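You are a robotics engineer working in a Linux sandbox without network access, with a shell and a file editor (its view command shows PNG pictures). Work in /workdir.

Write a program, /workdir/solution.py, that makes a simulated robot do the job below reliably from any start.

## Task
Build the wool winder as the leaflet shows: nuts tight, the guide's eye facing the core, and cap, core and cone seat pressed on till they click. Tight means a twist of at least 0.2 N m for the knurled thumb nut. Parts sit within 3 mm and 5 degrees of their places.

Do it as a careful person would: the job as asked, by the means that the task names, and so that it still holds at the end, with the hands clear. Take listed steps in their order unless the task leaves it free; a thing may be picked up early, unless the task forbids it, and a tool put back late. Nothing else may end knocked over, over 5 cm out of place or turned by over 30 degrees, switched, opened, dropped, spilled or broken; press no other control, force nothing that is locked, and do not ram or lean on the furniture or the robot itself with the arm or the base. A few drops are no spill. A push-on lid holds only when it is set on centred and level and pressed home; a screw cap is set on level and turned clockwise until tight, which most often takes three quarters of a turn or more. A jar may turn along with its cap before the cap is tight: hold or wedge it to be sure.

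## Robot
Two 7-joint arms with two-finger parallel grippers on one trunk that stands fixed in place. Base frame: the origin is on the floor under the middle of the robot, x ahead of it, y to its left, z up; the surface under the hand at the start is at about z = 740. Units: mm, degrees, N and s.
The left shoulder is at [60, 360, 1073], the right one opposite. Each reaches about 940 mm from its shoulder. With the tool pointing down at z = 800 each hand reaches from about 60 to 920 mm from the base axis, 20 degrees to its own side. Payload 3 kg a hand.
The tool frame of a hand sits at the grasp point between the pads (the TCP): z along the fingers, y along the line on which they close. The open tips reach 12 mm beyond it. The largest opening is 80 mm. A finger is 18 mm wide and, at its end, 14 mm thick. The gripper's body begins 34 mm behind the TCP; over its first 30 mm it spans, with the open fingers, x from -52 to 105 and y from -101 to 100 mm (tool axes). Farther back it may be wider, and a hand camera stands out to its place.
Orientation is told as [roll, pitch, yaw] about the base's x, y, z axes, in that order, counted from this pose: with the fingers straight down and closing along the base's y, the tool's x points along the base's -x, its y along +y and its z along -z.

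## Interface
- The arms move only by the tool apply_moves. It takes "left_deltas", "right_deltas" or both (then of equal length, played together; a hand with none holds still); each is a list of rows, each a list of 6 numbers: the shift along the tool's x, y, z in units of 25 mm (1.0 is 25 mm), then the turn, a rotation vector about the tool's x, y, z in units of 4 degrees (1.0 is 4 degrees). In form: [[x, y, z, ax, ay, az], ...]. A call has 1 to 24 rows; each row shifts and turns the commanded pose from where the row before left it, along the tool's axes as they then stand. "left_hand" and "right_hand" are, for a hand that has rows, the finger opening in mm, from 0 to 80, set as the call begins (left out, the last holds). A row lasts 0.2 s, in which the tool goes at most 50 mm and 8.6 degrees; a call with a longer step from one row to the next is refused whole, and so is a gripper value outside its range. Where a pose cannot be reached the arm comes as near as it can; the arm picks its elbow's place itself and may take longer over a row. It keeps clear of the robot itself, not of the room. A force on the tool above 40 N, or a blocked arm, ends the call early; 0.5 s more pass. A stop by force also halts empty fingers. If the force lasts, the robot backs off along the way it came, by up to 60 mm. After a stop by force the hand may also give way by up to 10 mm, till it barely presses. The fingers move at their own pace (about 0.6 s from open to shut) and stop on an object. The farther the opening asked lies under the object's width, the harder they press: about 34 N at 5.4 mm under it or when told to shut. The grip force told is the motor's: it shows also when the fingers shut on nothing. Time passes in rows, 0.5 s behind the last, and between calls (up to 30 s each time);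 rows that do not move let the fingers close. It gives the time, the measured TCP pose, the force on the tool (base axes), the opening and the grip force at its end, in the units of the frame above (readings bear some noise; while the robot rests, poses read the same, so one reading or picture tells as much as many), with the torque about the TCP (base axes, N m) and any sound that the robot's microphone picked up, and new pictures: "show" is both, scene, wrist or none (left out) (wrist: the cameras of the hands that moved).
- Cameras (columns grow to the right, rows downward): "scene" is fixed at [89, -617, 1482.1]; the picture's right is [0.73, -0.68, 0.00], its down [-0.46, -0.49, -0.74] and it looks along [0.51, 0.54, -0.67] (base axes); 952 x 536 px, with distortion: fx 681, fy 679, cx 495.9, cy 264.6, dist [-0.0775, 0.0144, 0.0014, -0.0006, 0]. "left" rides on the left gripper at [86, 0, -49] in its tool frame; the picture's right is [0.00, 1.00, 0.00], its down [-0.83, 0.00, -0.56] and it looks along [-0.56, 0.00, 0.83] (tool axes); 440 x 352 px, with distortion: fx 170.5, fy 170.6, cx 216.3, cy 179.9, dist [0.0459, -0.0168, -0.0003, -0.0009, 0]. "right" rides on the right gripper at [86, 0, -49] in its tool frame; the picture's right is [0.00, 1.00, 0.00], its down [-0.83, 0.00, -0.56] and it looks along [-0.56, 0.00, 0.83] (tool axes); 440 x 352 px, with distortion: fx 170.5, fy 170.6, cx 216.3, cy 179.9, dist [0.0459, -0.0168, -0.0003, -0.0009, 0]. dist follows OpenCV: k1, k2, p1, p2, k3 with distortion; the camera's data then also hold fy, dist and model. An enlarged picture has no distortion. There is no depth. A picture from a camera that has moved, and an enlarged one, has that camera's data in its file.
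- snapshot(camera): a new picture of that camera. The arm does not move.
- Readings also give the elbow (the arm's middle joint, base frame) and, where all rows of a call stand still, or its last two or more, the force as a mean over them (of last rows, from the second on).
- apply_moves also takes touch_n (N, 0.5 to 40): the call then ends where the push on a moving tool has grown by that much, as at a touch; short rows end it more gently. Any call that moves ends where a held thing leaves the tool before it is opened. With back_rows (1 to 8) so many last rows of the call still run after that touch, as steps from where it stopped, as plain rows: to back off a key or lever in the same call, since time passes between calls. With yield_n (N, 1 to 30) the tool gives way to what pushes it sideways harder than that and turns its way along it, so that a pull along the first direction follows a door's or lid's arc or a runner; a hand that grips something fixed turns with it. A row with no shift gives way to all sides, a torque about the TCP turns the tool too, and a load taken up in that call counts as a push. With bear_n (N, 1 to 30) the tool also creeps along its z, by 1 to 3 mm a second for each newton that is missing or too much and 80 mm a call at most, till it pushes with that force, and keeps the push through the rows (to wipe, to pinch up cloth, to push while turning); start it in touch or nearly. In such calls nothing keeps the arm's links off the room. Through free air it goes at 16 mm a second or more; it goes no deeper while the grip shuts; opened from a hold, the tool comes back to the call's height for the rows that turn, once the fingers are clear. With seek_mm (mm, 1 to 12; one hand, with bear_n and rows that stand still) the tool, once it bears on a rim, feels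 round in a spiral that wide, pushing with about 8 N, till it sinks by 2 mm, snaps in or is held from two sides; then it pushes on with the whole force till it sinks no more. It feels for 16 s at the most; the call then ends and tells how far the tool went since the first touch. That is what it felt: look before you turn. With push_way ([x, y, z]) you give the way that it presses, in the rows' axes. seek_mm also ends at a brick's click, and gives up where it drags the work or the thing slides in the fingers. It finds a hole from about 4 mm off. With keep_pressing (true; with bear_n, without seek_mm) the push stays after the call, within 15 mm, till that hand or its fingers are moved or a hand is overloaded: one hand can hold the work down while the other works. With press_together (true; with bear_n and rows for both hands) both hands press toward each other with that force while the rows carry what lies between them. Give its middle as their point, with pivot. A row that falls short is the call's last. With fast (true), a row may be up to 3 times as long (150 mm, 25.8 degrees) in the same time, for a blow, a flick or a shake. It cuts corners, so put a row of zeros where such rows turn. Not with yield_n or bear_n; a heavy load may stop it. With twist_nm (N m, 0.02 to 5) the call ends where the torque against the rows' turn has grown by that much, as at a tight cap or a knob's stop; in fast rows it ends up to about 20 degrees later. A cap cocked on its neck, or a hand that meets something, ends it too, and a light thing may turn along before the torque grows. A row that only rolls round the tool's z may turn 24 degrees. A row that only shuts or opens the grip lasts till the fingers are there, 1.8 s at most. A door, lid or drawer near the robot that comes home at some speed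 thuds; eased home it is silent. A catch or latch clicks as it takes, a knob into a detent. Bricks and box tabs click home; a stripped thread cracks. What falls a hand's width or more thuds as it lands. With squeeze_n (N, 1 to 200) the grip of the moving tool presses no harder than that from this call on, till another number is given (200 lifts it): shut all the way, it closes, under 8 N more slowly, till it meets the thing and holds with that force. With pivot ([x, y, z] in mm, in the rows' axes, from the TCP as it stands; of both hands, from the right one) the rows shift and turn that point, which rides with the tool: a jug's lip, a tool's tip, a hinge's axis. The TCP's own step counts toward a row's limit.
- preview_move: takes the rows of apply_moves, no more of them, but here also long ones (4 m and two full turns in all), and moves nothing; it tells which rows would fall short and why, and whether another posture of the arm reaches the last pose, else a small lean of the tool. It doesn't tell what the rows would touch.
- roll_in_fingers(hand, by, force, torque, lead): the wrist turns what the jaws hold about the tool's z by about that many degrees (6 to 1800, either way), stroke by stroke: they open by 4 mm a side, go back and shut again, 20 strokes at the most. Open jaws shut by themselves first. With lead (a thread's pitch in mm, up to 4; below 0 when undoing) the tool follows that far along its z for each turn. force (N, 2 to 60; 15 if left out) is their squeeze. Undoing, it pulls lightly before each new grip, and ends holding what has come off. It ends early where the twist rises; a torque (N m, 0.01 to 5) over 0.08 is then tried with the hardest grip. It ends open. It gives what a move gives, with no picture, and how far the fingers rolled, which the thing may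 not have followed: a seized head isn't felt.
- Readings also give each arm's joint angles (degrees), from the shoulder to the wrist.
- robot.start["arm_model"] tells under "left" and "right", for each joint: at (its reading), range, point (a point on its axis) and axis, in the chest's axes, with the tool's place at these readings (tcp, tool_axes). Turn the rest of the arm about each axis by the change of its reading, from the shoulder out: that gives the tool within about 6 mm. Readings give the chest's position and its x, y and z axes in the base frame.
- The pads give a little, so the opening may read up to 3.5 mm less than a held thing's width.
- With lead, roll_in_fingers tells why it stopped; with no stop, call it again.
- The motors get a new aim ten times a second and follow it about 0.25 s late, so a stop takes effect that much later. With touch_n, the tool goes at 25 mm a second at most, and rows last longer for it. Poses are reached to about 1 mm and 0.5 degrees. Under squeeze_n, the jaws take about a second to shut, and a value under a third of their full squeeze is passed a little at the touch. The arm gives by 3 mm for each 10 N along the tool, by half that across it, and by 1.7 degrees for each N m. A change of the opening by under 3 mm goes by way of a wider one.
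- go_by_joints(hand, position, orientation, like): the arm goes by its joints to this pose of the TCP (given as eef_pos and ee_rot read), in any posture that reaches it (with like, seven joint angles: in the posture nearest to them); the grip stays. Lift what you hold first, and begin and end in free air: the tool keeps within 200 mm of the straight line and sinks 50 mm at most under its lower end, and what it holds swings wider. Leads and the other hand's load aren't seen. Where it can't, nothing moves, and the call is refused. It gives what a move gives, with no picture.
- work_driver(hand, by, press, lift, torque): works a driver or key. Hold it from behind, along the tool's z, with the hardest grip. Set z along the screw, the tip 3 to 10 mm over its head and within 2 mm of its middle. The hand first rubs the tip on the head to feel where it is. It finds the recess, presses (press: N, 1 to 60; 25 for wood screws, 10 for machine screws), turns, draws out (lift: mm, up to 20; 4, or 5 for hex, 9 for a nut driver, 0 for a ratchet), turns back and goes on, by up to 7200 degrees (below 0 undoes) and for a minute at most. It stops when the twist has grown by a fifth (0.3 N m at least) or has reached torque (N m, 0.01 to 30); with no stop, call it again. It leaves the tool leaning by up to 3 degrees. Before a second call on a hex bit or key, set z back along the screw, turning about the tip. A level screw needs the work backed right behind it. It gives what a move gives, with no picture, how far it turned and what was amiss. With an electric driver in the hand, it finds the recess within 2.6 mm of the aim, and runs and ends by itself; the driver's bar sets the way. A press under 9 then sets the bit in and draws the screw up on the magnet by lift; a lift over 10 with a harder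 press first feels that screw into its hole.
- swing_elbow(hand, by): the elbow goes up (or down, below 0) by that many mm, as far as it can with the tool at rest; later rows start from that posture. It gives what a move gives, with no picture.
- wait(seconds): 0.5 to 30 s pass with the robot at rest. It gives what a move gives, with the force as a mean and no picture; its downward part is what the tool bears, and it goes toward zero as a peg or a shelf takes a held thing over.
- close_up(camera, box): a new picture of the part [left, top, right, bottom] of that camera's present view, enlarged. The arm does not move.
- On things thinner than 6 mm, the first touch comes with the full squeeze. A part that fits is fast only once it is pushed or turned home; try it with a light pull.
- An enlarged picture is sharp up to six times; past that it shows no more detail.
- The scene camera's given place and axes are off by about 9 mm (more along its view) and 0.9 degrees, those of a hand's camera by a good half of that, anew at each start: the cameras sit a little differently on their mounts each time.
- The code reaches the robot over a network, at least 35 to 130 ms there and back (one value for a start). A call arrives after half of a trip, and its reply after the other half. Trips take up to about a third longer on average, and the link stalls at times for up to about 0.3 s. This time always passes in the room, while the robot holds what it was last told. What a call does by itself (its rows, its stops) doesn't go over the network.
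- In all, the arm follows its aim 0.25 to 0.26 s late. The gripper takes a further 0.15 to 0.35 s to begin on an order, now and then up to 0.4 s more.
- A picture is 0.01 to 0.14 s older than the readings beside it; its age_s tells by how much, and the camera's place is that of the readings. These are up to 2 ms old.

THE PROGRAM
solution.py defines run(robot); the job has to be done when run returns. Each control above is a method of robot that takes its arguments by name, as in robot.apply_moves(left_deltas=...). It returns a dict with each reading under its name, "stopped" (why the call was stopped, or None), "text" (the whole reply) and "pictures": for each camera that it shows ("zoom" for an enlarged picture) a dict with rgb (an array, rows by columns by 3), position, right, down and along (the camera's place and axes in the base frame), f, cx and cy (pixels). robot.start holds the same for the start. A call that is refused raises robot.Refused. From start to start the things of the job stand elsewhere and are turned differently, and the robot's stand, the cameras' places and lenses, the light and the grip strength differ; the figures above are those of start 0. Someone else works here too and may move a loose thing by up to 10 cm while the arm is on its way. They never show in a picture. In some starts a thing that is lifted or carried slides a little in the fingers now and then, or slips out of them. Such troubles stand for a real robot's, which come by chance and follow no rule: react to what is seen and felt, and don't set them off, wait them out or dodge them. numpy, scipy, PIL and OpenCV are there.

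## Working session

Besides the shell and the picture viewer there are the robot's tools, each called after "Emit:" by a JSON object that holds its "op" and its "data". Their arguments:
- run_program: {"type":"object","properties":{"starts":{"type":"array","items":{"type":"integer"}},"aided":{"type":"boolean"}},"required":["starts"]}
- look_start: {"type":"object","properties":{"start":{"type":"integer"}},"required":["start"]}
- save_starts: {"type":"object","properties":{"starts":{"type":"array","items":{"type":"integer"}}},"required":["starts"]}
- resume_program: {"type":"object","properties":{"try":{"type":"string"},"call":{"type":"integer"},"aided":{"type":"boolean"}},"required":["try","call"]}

Start 0 reads:
clock: 0.0
left_eef_pos: [550.1, 232.0, 1036.6]
left_ee_rot: [0.0, 0.0, 0.0]
left_contact_force: [0.3, -0.1, 0.1]
left_wrist_torque: [0.01, 0.0, -0.01]
left_gripper_width: 80.0
left_grip_force: 0.1
left_joint angles: [10.0, -4.7, 4.6, 129.5, 0.5, 55.2, 14.3]
left_elbow: [113.4, 343.0, 1396.5]
right_eef_pos: [562.1, -225.8, 1072.5]
right_ee_rot: [0.0, 0.0, 0.0]
right_contact_force: [-0.4, 0.1, -0.5]
right_wrist_torque: [0.04, -0.03, 0.0]
right_gripper_width: 80.1
right_grip_force: 0.1
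right_joint angles: [9.6, -4.8, 5.2, 123.9, 0.5, 60.8, 14.6]
right_elbow: [111.4, -344.0, 1395.4]
chest position: [-0.0, -0.1, 1073.0]
chest axes: [[1.0, 0.0004, 0.0], [-0.0004, 1.0, 0.0], [0.0, 0.0, 1.0]]
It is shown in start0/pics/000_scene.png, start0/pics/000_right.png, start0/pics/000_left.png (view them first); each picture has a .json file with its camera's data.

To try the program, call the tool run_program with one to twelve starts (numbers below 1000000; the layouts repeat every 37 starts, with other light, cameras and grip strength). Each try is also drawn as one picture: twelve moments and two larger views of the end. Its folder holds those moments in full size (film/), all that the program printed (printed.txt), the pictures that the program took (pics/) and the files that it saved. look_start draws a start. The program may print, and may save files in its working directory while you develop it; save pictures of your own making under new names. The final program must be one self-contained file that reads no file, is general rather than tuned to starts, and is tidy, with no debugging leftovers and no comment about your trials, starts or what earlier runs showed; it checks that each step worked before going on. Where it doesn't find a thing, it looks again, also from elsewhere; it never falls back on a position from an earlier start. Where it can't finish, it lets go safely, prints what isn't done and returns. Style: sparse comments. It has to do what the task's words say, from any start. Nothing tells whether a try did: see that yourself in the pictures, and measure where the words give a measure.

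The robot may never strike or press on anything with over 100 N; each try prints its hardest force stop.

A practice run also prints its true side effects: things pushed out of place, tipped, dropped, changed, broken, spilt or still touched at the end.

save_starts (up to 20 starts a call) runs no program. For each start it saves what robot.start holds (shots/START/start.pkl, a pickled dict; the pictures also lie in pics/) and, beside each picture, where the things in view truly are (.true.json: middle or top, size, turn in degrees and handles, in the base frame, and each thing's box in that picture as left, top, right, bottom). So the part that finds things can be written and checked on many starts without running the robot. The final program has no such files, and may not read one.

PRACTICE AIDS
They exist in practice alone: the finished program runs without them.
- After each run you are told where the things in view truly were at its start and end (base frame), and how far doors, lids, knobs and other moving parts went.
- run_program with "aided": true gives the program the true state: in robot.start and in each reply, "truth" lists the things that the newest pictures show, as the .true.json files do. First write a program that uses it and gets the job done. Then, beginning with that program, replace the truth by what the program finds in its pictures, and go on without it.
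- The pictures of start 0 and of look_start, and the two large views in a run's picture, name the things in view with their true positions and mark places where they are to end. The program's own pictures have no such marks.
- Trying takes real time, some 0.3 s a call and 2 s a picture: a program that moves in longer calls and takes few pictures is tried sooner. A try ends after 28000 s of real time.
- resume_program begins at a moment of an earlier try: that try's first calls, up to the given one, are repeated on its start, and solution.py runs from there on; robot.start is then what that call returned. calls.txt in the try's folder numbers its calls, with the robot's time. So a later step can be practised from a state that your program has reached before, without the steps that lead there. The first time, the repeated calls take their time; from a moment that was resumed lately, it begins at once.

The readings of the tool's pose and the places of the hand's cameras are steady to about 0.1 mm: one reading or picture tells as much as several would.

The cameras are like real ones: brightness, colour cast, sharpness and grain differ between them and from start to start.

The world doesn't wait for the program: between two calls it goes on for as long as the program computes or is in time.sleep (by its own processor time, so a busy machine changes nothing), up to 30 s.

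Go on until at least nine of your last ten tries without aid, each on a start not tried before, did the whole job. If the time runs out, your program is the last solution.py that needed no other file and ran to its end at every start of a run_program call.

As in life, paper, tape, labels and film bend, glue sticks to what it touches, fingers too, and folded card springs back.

```bash
cd /workdir; ls -laR . | head -50; for f in start0/pics/*.json; do echo $f; cat $f; echo; done; nproc; free -g; python3 -V
```

```text
.:
total 16
drwxr-xr-x  4 agent agent 4096 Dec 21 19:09 .
drwxr-xr-x 22 root  root  4096 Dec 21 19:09 ..
drwxr-xr-x  2 agent agent 4096 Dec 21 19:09 pics
drwxr-xr-x  3 agent agent 4096 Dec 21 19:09 start0

./pics:
total 8
drwxr-xr-x 2 agent agent 4096 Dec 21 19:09 .
drwxr-xr-x 4 agent agent 4096 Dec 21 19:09 ..

./start0:
total 12
drwxr-xr-x 3 agent agent 4096 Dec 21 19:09 .
drwxr-xr-x 4 agent agent 4096 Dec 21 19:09 ..
drwxr-xr-x 2 agent agent 4096 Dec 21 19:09 pics

./start0/pics:
total 1032
drwxr-xr-x 2 agent agent   4096 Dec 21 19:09 .
drwxr-xr-x 3 agent agent   4096 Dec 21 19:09 ..
-rw-r--r-- 1 agent agent    273 Jan  1  1970 000_left.json
-rw-r--r-- 1 agent agent 212656 Jan  1  1970 000_left.png
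-rw-r--r-- 1 agent agent    275 Jan  1  1970 000_right.json
-rw-r--r-- 1 agent agent 204736 Jan  1  1970 000_right.png
-rw-r--r-- 1 agent agent    275 Jan  1  1970 000_scene.json
-rw-r--r-- 1 agent agent 617328 Jan  1  1970 000_scene.png
start0/pics/000_left.json
{"position": [463.4, 232.4, 1086.1], "right": [0.0008, 1.0, -0.0017], "down": [0.8276, 0.0003, 0.5613], "along": [0.5613, -0.0018, -0.8276], "f": 170.5, "cx": 216.3, "cy": 179.9, "fy": 170.6, "dist": [0.0459, -0.0168, -0.0003, -0.0009, 0], "model": "radial", "age_s": 0.04}
start0/pics/000_right.json
{"position": [476.5, -225.2, 1121.0], "right": [0.0008, 1.0, -0.0018], "down": [0.8277, 0.0004, 0.5613], "along": [0.5613, -0.0019, -0.8277], "f": 170.5, "cx": 216.3, "cy": 179.9, "fy": 170.6, "dist": [0.0459, -0.0168, -0.0003, -0.0009, 0], "model": "radial", "age_s": 0.034}
start0/pics/000_scene.json
{"position": [89.0, -617.0, 1482.1], "right": [0.7308, -0.6826, 0.0], "down": [-0.4583, -0.4906, -0.7412], "along": [0.5059, 0.5416, -0.6713], "f": 681.0, "cx": 495.9, "cy": 264.6, "fy": 679.0, "dist": [-0.0775, 0.0144, 0.0014, -0.0006, 0], "model": "radial", "age_s": 0.084}
2
               total        used        free      shared  buff/cache   available
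Mem:               3           0           3           0           0           3
Swap:              0           0           0
Python 3.13.15
```

View /workdir/start0/pics/000_scene.png

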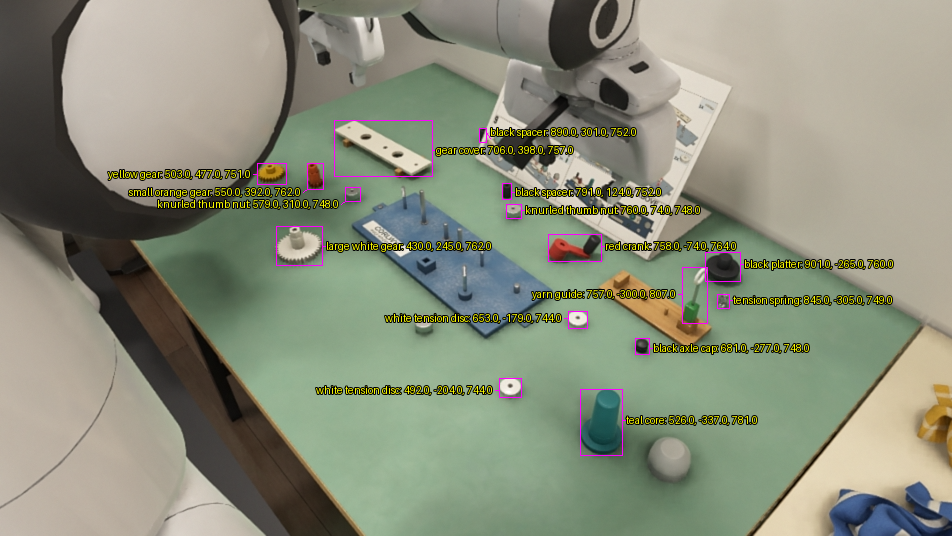

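View /workdir/start0/pics/000_right.png

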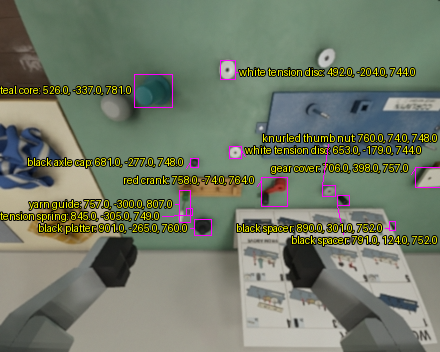

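View /workdir/start0/pics/000_left.png

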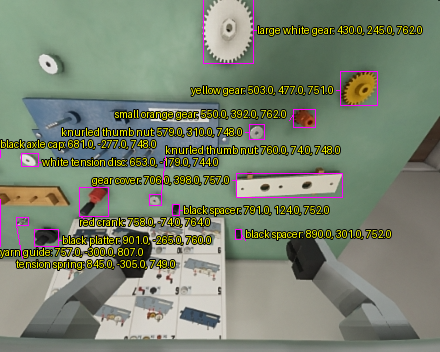

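Emit:
{"op": "save_starts", "data": {"starts": [0,1,2,3,4,5,6,7,8,9,10,11,12,13,14,15,16,17,18,19]}}

```text
shots/0: start.pkl, pics/000_scene.true.json, pics/000_right.true.json, pics/000_left.true.json
shots/1: start.pkl, pics/000_scene.true.json, pics/000_right.true.json, pics/000_left.true.json
shots/2: start.pkl, pics/000_scene.true.json, pics/000_right.true.json, pics/000_left.true.json
shots/3: start.pkl, pics/000_scene.true.json, pics/000_right.true.json, pics/000_left.true.json
shots/4: start.pkl, pics/000_scene.true.json, pics/000_right.true.json, pics/000_left.true.json
shots/5: start.pkl, pics/000_scene.true.json, pics/000_right.true.json, pics/000_left.true.json
shots/6: start.pkl, pics/000_scene.true.json, pics/000_right.true.json, pics/000_left.true.json
shots/7: start.pkl, pics/000_scene.true.json, pics/000_right.true.json, pics/000_left.true.json
shots/8: start.pkl, pics/000_scene.true.json, pics/000_right.true.json, pics/000_left.true.json
shots/9: start.pkl, pics/000_scene.true.json, pics/000_right.true.json, pics/000_left.true.json
shots/10: start.pkl, pics/000_scene.true.json, pics/000_right.true.json, pics/000_left.true.json
shots/11: start.pkl, pics/000_scene.true.json, pics/000_right.true.json, pics/000_left.true.json
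shots/12: start.pkl, pics/000_scene.true.json, pics/000_right.true.json, pics/000_left.true.json
shots/13: start.pkl, pics/000_scene.true.json, pics/000_right.true.json, pics/000_left.true.json
shots/14: start.pkl, pics/000_scene.true.json, pics/000_right.true.json, pics/000_left.true.json
shots/15: start.pkl, pics/000_scene.true.json, pics/000_right.true.json, pics/000_left.true.json
shots/16: start.pkl, pics/000_scene.true.json, pics/000_right.true.json, pics/000_left.true.json
shots/17: start.pkl, pics/000_scene.true.json, pics/000_right.true.json, pics/000_left.true.json
shots/18: start.pkl, pics/000_scene.true.json, pics/000_right.true.json, pics/000_left.true.json
shots/19: start.pkl, pics/000_scene.true.json, pics/000_right.true.json, pics/000_left.true.json
```

Emit:
{"op": "look_start", "data": {"start": 1}}

```text
clock: 0.0
left_eef_pos: [503.5, 169.6, 1109.3]
left_ee_rot: [0.0, 0.0, 0.0]
left_contact_force: [0.5, 0.1, 0.4]
left_wrist_torque: [-0.02, 0.01, 0.01]
left_gripper_width: 80.3
left_grip_force: 0.1
left_joint angles: [16.3, -12.8, 6.5, 127.0, 1.6, 65.7, 22.0]
left_elbow: [64.6, 350.4, 1401.0]
right_eef_pos: [463.5, -223.7, 1025.1]
right_ee_rot: [0.0, 0.0, 0.0]
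right_contact_force: [-0.2, 0.1, 0.4]
right_wrist_torque: [0.0, -0.01, 0.0]
right_gripper_width: 79.9
right_grip_force: 0.1
right_joint angles: [10.4, -17.9, 8.1, 145.0, 3.1, 52.8, 16.2]
right_elbow: [38.9, -353.3, 1398.4]
chest position: [-0.1, 0.1, 1073.0]
chest axes: [[1.0, 0.0004, 0.0], [-0.0004, 1.0, 0.0], [0.0, 0.0, 1.0]]
pictures: runs/002_start1/pics/000_scene.png, runs/002_start1/pics/000_right.png, runs/002_start1/pics/000_left.png
```

```bash
cd /workdir; ls -R shots/0 runs; cat shots/0/pics/000_scene.true.json; echo; python3 -c "
import pickle
d=pickle.load(open('shots/0/start.pkl','rb'))
for k,v in d.items():
    if k=='pictures':
        for c,p in v.items(): print(c,{a:(b.shape if hasattr(b,'shape') else b) for a,b in p.items()})
    else: print(k,':',v)
"; pip list 2>/dev/null; which gcc g++ cc clang
```

```text
runs:
002_start1

runs/002_start1:
pics

runs/002_start1/pics:
000_left.json
000_left.png
000_right.json
000_right.png
000_scene.json
000_scene.png

shots/0:
pics
start.pkl

shots/0/pics:
000_left.json
000_left.png
000_left.true.json
000_right.json
000_right.png
000_right.true.json
000_scene.json
000_scene.png
000_scene.true.json
{"time_s": 0.0, "things": [{"name": "large white gear", "centre": [430.0, 245.0, 762.0], "size": [75.0, 75.0, 44.0], "yaw": -146.0, "tilt": 0, "foot_top_z": [740.0, 784.0], "box": [276, 226, 322, 265]}, {"name": "yellow gear", "centre": [503.0, 477.0, 751.0], "size": [51.0, 51.0, 22.0], "yaw": -173.0, "tilt": 0, "foot_top_z": [740.0, 762.0], "box": [257, 163, 286, 184]}, {"name": "small orange gear", "centre": [550.0, 392.0, 762.0], "size": [27.0, 27.0, 44.0], "yaw": 109.0, "tilt": 0, "foot_top_z": [740.0, 784.0], "box": [307, 163, 323, 189]}, {"name": "black spacer", "centre": [791.0, 124.0, 752.0], "size": [16.0, 16.0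, 25.0], "yaw": 10.0, "tilt": 0, "foot_top_z": [740.0, 765.0], "box": [502, 183, 511, 199]}, {"name": "black spacer", "centre": [890.0, 301.0, 752.0], "size": [16.0, 16.0, 25.0], "yaw": 110.0, "tilt": 0, "foot_top_z": [740.0, 765.0], "box": [479, 128, 486, 142]}, {"name": "gear cover", "centre": [706.0, 398.0, 757.0], "size": [236.0, 52.0, 6.0], "yaw": -85.0, "tilt": 0, "foot_top_z": [754.0, 760.0], "box": [334, 120, 432, 176]}, {"name": "red crank", "centre": [758.0, -74.0, 764.0], "size": [69.0, 30.0, 58.0], "yaw": 139.0, "tilt": 23, "foot_top_z": [723.0, 804.0], "box": [548, 234, 601, 261]}, {"name": "black platter", "centre": [901.0, -265.0, 760.0], "size": [54.0, 54.0, 41.0], "yaw": 169.0, "tilt": 0, "foot_top_z": [740.0, 781.0], "box": [705, 252, 740, 281]}, {"name": "yarn guide", "centre": [757.0, -300.0, 807.0], "size": [29.0, 16.0, 117.0], "yaw": 0.0, "tilt": 0, "foot_top_z": [748.0, 865.0], "box": [682, 267, 707, 323]}, {"name": "white tension disc", "centre": [653.0, -179.0, 744.0], "size": [28.0, 28.0, 9.0], "yaw": 98.0, "tilt": 0, "foot_top_z": [740.0, 749.0], "box": [568, 311, 587, 328]}, {"name": "white tension disc", "centre": [492.0, -204.0, 744.0], "size": [28.0, 28.0, 9.0], "yaw": 118.0, "tilt": 0, "foot_top_z": [740.0, 749.0], "box": [499, 378, 521, 397]}, {"name": "tension spring", "centre": [845.0, -305.0, 749.0], "size": [13.0, 13.0, 18.0], "yaw": 80.0, "tilt": 0, "foot_top_z": [740.0, 758.0], "box": [717, 294, 729, 308]}, {"name": "black axle cap", "centre": [681.0, -277.0, 748.0], "size": [18.0, 18.0, 16.0], "yaw": 93.0, "tilt": 0, "foot_top_z": [740.0, 756.0], "box": [635, 338, 649, 354]}, {"name": "teal core", "centre": [526.0, -337.0, 781.0], "size": [52.0, 52.0, 82.0], "yaw": -83.0, "tilt": 0, "foot_top_z": [740.0, 822.0], "box": [580, 389, 622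, 455]}, {"name": "knurled thumb nut", "centre": [760.0, 74.0, 748.0], "size": [27.0, 27.0, 16.0], "yaw": -101.0, "tilt": 0, "foot_top_z": [740.0, 756.0], "box": [506, 204, 521, 218]}, {"name": "knurled thumb nut", "centre": [579.0, 310.0, 748.0], "size": [27.0, 27.0, 16.0], "yaw": 135.0, "tilt": 0, "foot_top_z": [740.0, 756.0], "box": [345, 187, 360, 201]}]}
stopped : None
text : clock: 0.0
left_eef_pos: [550.1, 232.0, 1036.6]
left_ee_rot: [0.0, 0.0, 0.0]
left_contact_force: [0.3, -0.1, 0.1]
left_wrist_torque: [0.01, 0.0, -0.01]
left_gripper_width: 80.0
left_grip_force: 0.1
left_joint angles: [10.0, -4.7, 4.6, 129.5, 0.5, 55.2, 14.3]
left_elbow: [113.4, 343.0, 1396.5]
right_eef_pos: [562.1, -225.8, 1072.5]
right_ee_rot: [0.0, 0.0, 0.0]
right_contact_force: [-0.4, 0.1, -0.5]
right_wrist_torque: [0.04, -0.03, 0.0]
right_gripper_width: 80.1
right_grip_force: 0.1
right_joint angles: [9.6, -4.8, 5.2, 123.9, 0.5, 60.8, 14.6]
right_elbow: [111.4, -344.0, 1395.4]
chest position: [-0.0, -0.1, 1073.0]
chest axes: [[1.0, 0.0004, 0.0], [-0.0004, 1.0, 0.0], [0.0, 0.0, 1.0]]
clock : 0.0
left_eef_pos : [550.1, 232.0, 1036.6]
left_ee_rot : [0.0, 0.0, 0.0]
left_contact_force : [0.3, -0.1, 0.1]
left_wrist_torque : [0.01, 0.0, -0.01]
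left_gripper_width : 80.0
left_grip_force : 0.1
left_joint angles : [10.0, -4.7, 4.6, 129.5, 0.5, 55.2, 14.3]
left_elbow : [113.4, 343.0, 1396.5]
right_eef_pos : [562.1, -225.8, 1072.5]
right_ee_rot : [0.0, 0.0, 0.0]
right_contact_force : [-0.4, 0.1, -0.5]
right_wrist_torque : [0.04, -0.03, 0.0]
right_gripper_width : 80.1
right_grip_force : 0.1
right_joint angles : [9.6, -4.8, 5.2, 123.9, 0.5, 60.8, 14.6]
right_elbow : [111.4, -344.0, 1395.4]
chest position : [-0.0, -0.1, 1073.0]
chest axes : [[1.0, 0.0004, 0.0], [-0.0004, 1.0, 0.0], [0.0, 0.0, 1.0]]
scene {'position': (3,), 'right': (3,), 'down': (3,), 'along': (3,), 'f': 681.0, 'cx': 495.9, 'cy': 264.6, 'fy': 679.0, 'dist': (5,), 'model': 'radial', 'age_s': 0.084, 'rgb': (536, 952, 3)}
right {'position': (3,), 'right': (3,), 'down': (3,), 'along': (3,), 'f': 170.5, 'cx': 216.3, 'cy': 179.9, 'fy': 170.6, 'dist': (5,), 'model': 'radial', 'age_s': 0.034, 'rgb': (352, 440, 3)}
left {'position': (3,), 'right': (3,), 'down': (3,), 'along': (3,), 'f': 170.5, 'cx': 216.3, 'cy': 179.9, 'fy': 170.6, 'dist': (5,), 'model': 'radial', 'age_s': 0.04, 'rgb': (352, 440, 3)}
arm_model : {'left': {'at': [9.98, -4.74, 4.6, 129.49, 0.46, 55.24, 14.32], 'range': [[-164.0, 164.0], [-99.0, 99.0], [-164.0, 164.0], [6.0, 174.0], [-164.0, 164.0], [-33.0, 179.0], [-209.0, 119.0]], 'point': [[60.0, 360.0, 0.0], [60.0, 360.0, 0.0], [34.3, 364.5, 314.9], [113.8, 343.8, 321.7], [464.9, 253.7, 170.5], [464.9, 253.7, 170.5], [550.2, 231.9, 63.5]], 'axis': [[0.0, 0.0, -1.0], [0.1733, 0.9849, 0.0], [0.0814, -0.0143, -0.9966], [0.2514, 0.9679, 0.0066], [-0.7961, 0.2029, 0.5702], [0.2469, 0.969, 0.0], [0.0, 0.0, 1.0]], 'slides': [False, False, False, False, False, False, False], 'tcp': [550.2, 231.9, -36.5], 'tool_axes': [[-1.0, -0.0003, 0.0], [-0.0003, 1.0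, 0.0], [0.0, 0.0, -1.0]]}, 'right': {'at': [9.64, -4.77, 5.21, 123.95, 0.5, 60.8, 14.57], 'range': [[-164.0, 164.0], [-99.0, 99.0], [-164.0, 164.0], [6.0, 174.0], [-164.0, 164.0], [-33.0, 179.0], [-209.0, 119.0]], 'point': [[60.0, -360.0, 0.0], [60.0, -360.0, 0.0], [34.1, -364.4, 314.9], [113.5, -343.3, 321.7], [476.7, -248.0, 206.4], [476.7, -248.0, 206.4], [561.9, -225.9, 99.5]], 'axis': [[0.0, 0.0, 1.0], [-0.1675, 0.9859, 0.0], [-0.082, -0.0139, 0.9965], [-0.256, 0.9667, -0.0076], [0.8448, 0.2199, -0.4878], [-0.2519, 0.9678, 0.0], [0.0001, 0.0, -1.0]], 'slides': [False, False, False, False, False, False, False], 'tcp': [561.9, -225.9, -0.5], 'tool_axes': [[-1.0, -0.0004, -0.0001], [-0.0004, 1.0, 0.0], [0.0001, 0.0, -1.0]]}}which: no gcc in (/usr/local/sbin:/usr/local/bin:/usr/sbin:/usr/bin:/sbin:/bin)
which: no g++ in (/usr/local/sbin:/usr/local/bin:/usr/sbin:/usr/bin:/sbin:/bin)
which: no cc in (/usr/local/sbin:/usr/local/bin:/usr/sbin:/usr/bin:/sbin:/bin)
which: no clang in (/usr/local/sbin:/usr/local/bin:/usr/sbin:/usr/bin:/sbin:/bin)
```

View /workdir/runs/002_start1/pics/000_scene.png

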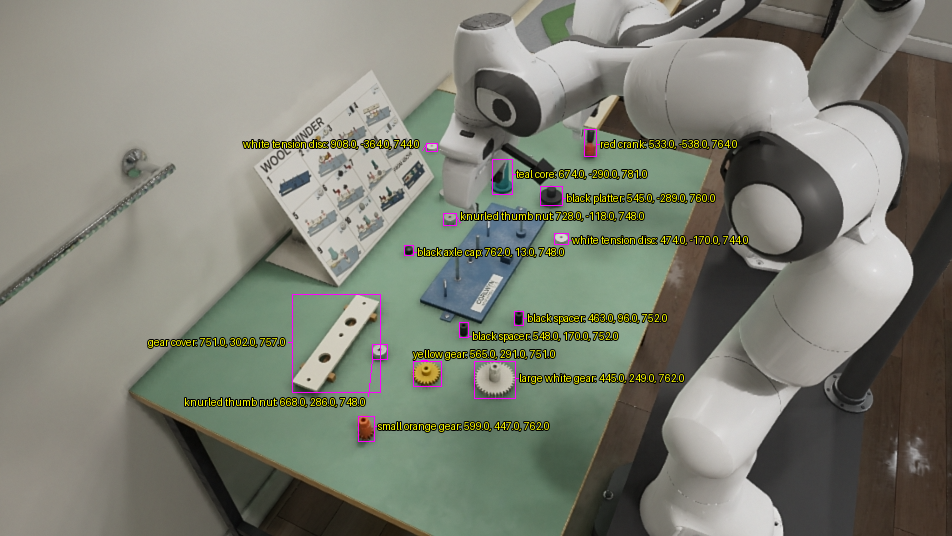

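```bash
cd /workdir; python3 -c "
import cv2,numpy as np,scipy,PIL
print(cv2.__version__,np.__version__,scipy.__version__,PIL.__version__)
for k in range(2):
    ims=[cv2.imread(f'shots/{i}/pics/000_scene.png') for i in range(k*6,k*6+6)]
    m=np.vstack([np.hstack(ims[j*2:j*2+2]) for j in range(3)])
    cv2.imwrite(f'/tmp/m{k}.png',m)
"; python3 -c "
import pkgutil
print([m.name for m in pkgutil.iter_modules() if 'site-packages' in str(m.module_finder) or 'dist-packages' in str(m.module_finder)])"; lscpu | head -30
```

```text
4.12.0 2.3.5 1.16.1 12.3.0
['OpenGL', 'PIL', 'absl', 'etils', 'fsspec', 'glfw', 'importlib_resources', 'mujoco', 'numpy', 'scipy', 'typing_extensions', 'zipp']bash: lscpu: command not found
```

View /tmp/m0.png

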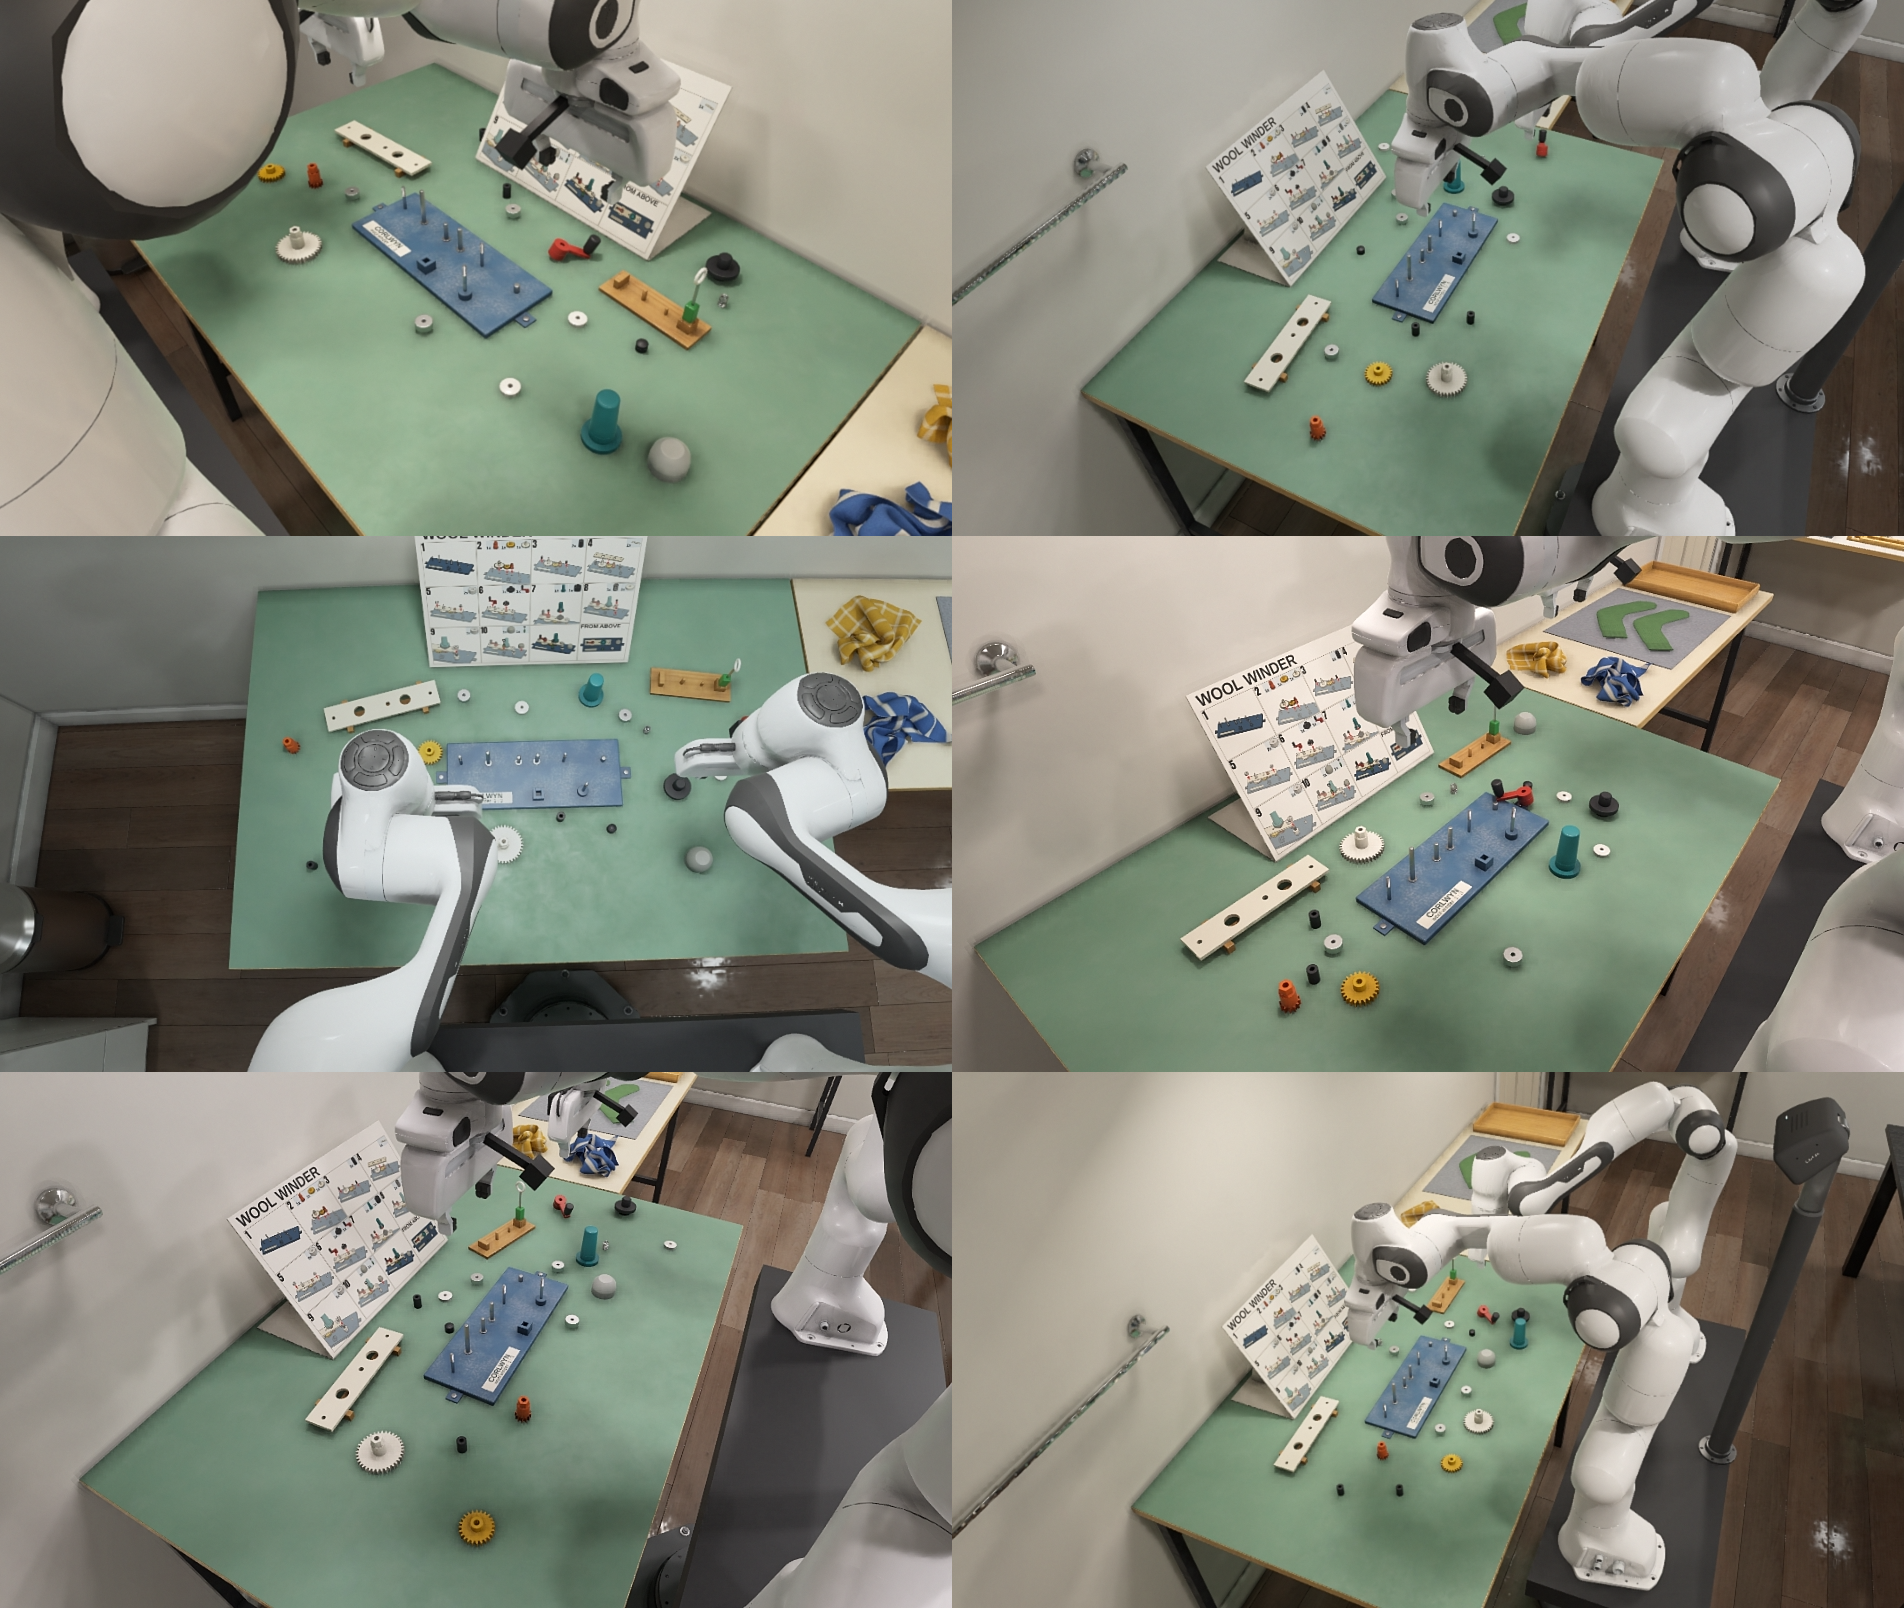

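```bash
cd /workdir; cat > solution.py <<'EOF'
import numpy as np, cv2
def run(robot):
    for i,box in enumerate([[410,0,530,70],[525,0,650,70],[410,60,530,135],[525,60,650,135],[430,190,640,290],[640,110,760,180],[310,130,450,210]]):
        r=robot.close_up(camera='scene',box=box)
        p=r['pictures']['zoom']
        print(p['rgb'].shape,{k:v for k,v in p.items() if k!='rgb'})
        print(r['text'])
    print(robot.start.get('truth'))
    print([a for a in dir(robot) if not a.startswith('_')])
EOF
```

```text
(no output)
```

Emit:
{"op": "run_program", "data": {"starts": [2], "aided": true}}

```text
start 2: the program ran to its end; ended at 1 s after 7 calls; force stops 0; side effects: none; picture: runs/003_start2/film.png
truly, at the start (base frame, mm): large white gear middle [506.0, 175.0, 762.0], turned 125.0 degrees; yellow gear middle [699.0, 319.0, 751.0], turned 84.0 degrees; small orange gear middle [720.0, 602.0, 762.0], turned 77.0 degrees; black spacer middle [556.0, 61.0, 752.0], turned -111.0 degrees; black spacer middle [473.0, 549.0, 752.0], turned -69.0 degrees; gear cover middle [800.0, 417.0, 757.0], turned -76.0 degrees; red crank middle [720.0, -348.0, 764.0], turned 21.0 degrees; black platter middle [612.0, -175.0, 760.0], turned -10.0 degrees; yarn guide middle [828.0, -288.0, 807.0], turned -7.0 degrees; white tension disc middle [639.0, -269.0, 744.0], turned 96.0 degrees; white tension disc middle [792.0, 129.0, 744.0], turned 78.0 degrees; tension spring middle [735.0, -126.0, 749.0], turned 154.0 degrees; black axle cap middle [532.0, -39.0, 748.0], turned -46.0 degrees; teal core middle [817.0, -17.0, 781.0], turned -92.0 degrees; knurled thumb nut middle [606.0, 333.0, 748.0], turned -142.0 degrees; knurled thumb nut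 middle [767.0, -83.0, 748.0], turned 155.0 degrees
truly, at the end (base frame, mm): large white gear middle [506.0, 175.0, 762.0], turned 125.0 degrees; yellow gear middle [699.0, 319.0, 751.0], turned 84.0 degrees; small orange gear middle [720.0, 602.0, 762.0], turned 77.0 degrees; black spacer middle [556.0, 61.0, 752.0], turned -111.0 degrees; black spacer middle [473.0, 549.0, 752.0], turned -69.0 degrees; gear cover middle [800.0, 417.0, 757.0], turned -76.0 degrees; red crank middle [720.0, -348.0, 764.0], turned 21.0 degrees; black platter middle [612.0, -175.0, 760.0], turned -10.0 degrees; yarn guide middle [828.0, -288.0, 807.0], turned -7.0 degrees; white tension disc middle [639.0, -269.0, 744.0], turned 96.0 degrees; white tension disc middle [792.0, 129.0, 744.0], turned 78.0 degrees; tension spring middle [735.0, -126.0, 749.0], turned 154.0 degrees; black axle cap middle [532.0, -39.0, 748.0], turned -46.0 degrees; teal core middle [817.0, -17.0, 781.0], turned -92.0 degrees; knurled thumb nut middle [606.0, 333.0, 748.0], turned -142.0 degrees; knurled thumb nut middle [767.0, -83.0, 748.0], turned 155.0 degrees
ray([-0.9788,  0.0207, -0.2038]), 'along': array([ 0.2038, -0.0043, -0.979 ]), 'f': 3905.4, 'cx': 1243.2, 'cy': 896.6, 'age_s': 0.037}
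6.56 times; it has an f, cx and cy of its own
[{'name': 'large white gear', 'centre': [506.0, 175.0, 762.0], 'size': [75.0, 75.0, 44.0], 'yaw': 125.0, 'tilt': 0, 'foot_top_z': [740.0, 784.0]}, {'name': 'yellow gear', 'centre': [699.0, 319.0, 751.0], 'size': [51.0, 51.0, 22.0], 'yaw': 84.0, 'tilt': 0, 'foot_top_z': [740.0, 762.0]}, {'name': 'small orange gear', 'centre': [720.0, 602.0, 762.0], 'size': [27.0, 27.0, 44.0], 'yaw': 77.0, 'tilt': 0, 'foot_top_z': [740.0, 784.0]}, {'name': 'black spacer', 'centre': [556.0, 61.0, 752.0], 'size': [16.0, 16.0, 25.0], 'yaw': -111.0, 'tilt': 0, 'foot_top_z': [740.0, 765.0]}, {'name': 'black spacer', 'centre': [473.0, 549.0, 752.0], 'size': [16.0, 16.0, 25.0], 'yaw': -69.0, 'tilt': 0, 'foot_top_z': [740.0, 765.0]}, {'name': 'gear cover', 'centre': [800.0, 417.0, 757.0], 'size': [236.0, 52.0, 6.0], 'yaw': -76.0, 'tilt': 0, 'foot_top_z': [754.0, 760.0]}, {'name': 'red crank', 'centre': [720.0, -348.0, 764.0], 'size': [69.0, 30.0, 58.0], 'yaw': 21.0, 'tilt': 23, 'foot_top_z': [723.0, 804.0]}, {'name': 'black platter', 'centre': [612.0, -175.0, 760.0], 'size': [54.0, 54.0, 41.0], 'yaw': -10.0, 'tilt': 0, 'foot_top_z': [740.0, 781.0]}, {'name': 'yarn guide', 'centre': [828.0, -288.0, 807.0], 'size': [29.0, 16.0, 117.0], 'yaw': -7.0, 'tilt': 0, 'foot_top_z': [748.0, 865.0]}, {'name': 'white tension disc', 'centre': [639.0, -269.0, 744.0], 'size': [28.0, 28.0, 9.0], 'yaw': 96.0, 'tilt': 0, 'foot_top_z': [740.0, 749.0]}, {'name': 'white tension disc', 'centre': [792.0, 129.0, 744.0], 'size': [28.0, 28.0, 9.0], 'yaw': 78.0, 'tilt': 0, 'foot_top_z': [740.0, 749.0]}, {'name': 'tension spring', 'centre': [735.0, -126.0, 749.0], 'size': [13.0, 13.0, 18.0], 'yaw': 154.0, 'tilt': 0, 'foot_top_z': [740.0, 758.0]}, {'name': 'black axle cap', 'centre':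 [532.0, -39.0, 748.0], 'size': [18.0, 18.0, 16.0], 'yaw': -46.0, 'tilt': 0, 'foot_top_z': [740.0, 756.0]}, {'name': 'teal core', 'centre': [817.0, -17.0, 781.0], 'size': [52.0, 52.0, 82.0], 'yaw': -92.0, 'tilt': 0, 'foot_top_z': [740.0, 822.0]}, {'name': 'knurled thumb nut', 'centre': [606.0, 333.0, 748.0], 'size': [27.0, 27.0, 16.0], 'yaw': -142.0, 'tilt': 0, 'foot_top_z': [740.0, 756.0]}, {'name': 'knurled thumb nut', 'centre': [767.0, -83.0, 748.0], 'size': [27.0, 27.0, 16.0], 'yaw': 155.0, 'tilt': 0, 'foot_top_z': [740.0, 756.0]}]
['Refused', 'start']
```

```bash
cd /workdir; ls -R runs/003_start2 | head -60; cat runs/003_start2/calls.txt; head -c 1500 runs/003_start2/printed.txt
```

```text
runs/003_start2:
calls.txt
film
film.png
pics
printed.txt
solution.py

runs/003_start2/film:
00_0s.png
01_0s.png
02_0s.png
03_0s.png
04_0s.png
05_0s.png
06_1s.png
07_1s.png
08_1s.png
09_1s.png
10_1s.png
11_1s.png

runs/003_start2/pics:
000_left.json
000_left.png
000_right.json
000_right.png
000_scene.json
000_scene.png
001_zoom.json
001_zoom.png
002_zoom.json
002_zoom.png
003_zoom.json
003_zoom.png
004_zoom.json
004_zoom.png
005_zoom.json
005_zoom.png
006_zoom.json
006_zoom.png
007_zoom.json
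007_zoom.png
1 0.1 s close_up
2 0.2 s close_up
3 0.4 s close_up
4 0.5 s close_up
5 0.6 s close_up
6 0.8 s close_up
7 0.9 s close_up
(537, 952, 3) {'position': array([ 333.6,  178.4, 1905.4]), 'right': array([-0.0212, -0.9998,  0.    ]), 'down': array([-0.9788,  0.0207, -0.2038]), 'along': array([ 0.2038, -0.0043, -0.979 ]), 'f': 4362.0, 'cx': 668.5, 'cy': 1980.7, 'age_s': 0.021}
7.32 times; it has an f, cx and cy of its own
(537, 952, 3) {'position': array([ 333.6,  178.4, 1905.4]), 'right': array([-0.0212, -0.9998,  0.    ]), 'down': array([-0.9788,  0.0207, -0.2038]), 'along': array([ 0.2038, -0.0043, -0.979 ]), 'f': 4294.0, 'cx': -198.8, 'cy': 1958.1, 'age_s': 0.028}
7.21 times; it has an f, cx and cy of its own
(537, 952, 3) {'position': array([ 333.6,  178.4, 1905.4]), 'right': array([-0.0212, -0.9998,  0.    ]), 'down': array([-0.9788,  0.0207, -0.2038]), 'along': array([ 0.2038, -0.0043, -0.979 ]), 'f': 4140.1, 'cx': 657.7, 'cy': 1444.4, 'age_s': 0.025}
6.95 times; it has an f, cx and cy of its own
(537, 952, 3) {'position': array([ 333.6,  178.4, 1905.4]), 'right': array([-0.0212, -0.9998,  0.    ]), 'down': array([-0.9788,  0.0207, -0.2038]), 'along': array([ 0.2038, -0.0043, -0.979 ]), 'f': 4097.5, 'cx': -163.7, 'cy': 1435.6, 'age_s': 0.023}
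6.88 times; it has an f, cx and cy of its own
(537, 952, 3) {'position': array([ 333.6,  178.4, 1905.4]), 'right': array([-0.0212, -0.9998,  0.    ]), 'down': array([-0.9788,  0.0207, -0.2038]), 'along': array([ 0.2038, -0.0043, -0.979 ]), 'f': 2686.0, 'cx': 297.8, 'cy': 380.5, 'age_s': 0.043}
4.51 times; it has an f, cx and cy of its own
(537, 952, 3) {'pos
```

```bash
cd /workdir; python3 -c "
import cv2,numpy as np
ims=[cv2.imread(f'runs/003_start2/pics/00{i}_zoom.png') for i in range(1,8)]
cv2.imwrite('/tmp/a.png',np.vstack([np.hstack(ims[0:2]),np.hstack(ims[2:4])]))
cv2.imwrite('/tmp/b.png',np.vstack([np.hstack(ims[4:6]),np.hstack([ims[6],ims[6]*0])]))
"
```

```text
(no output)
```

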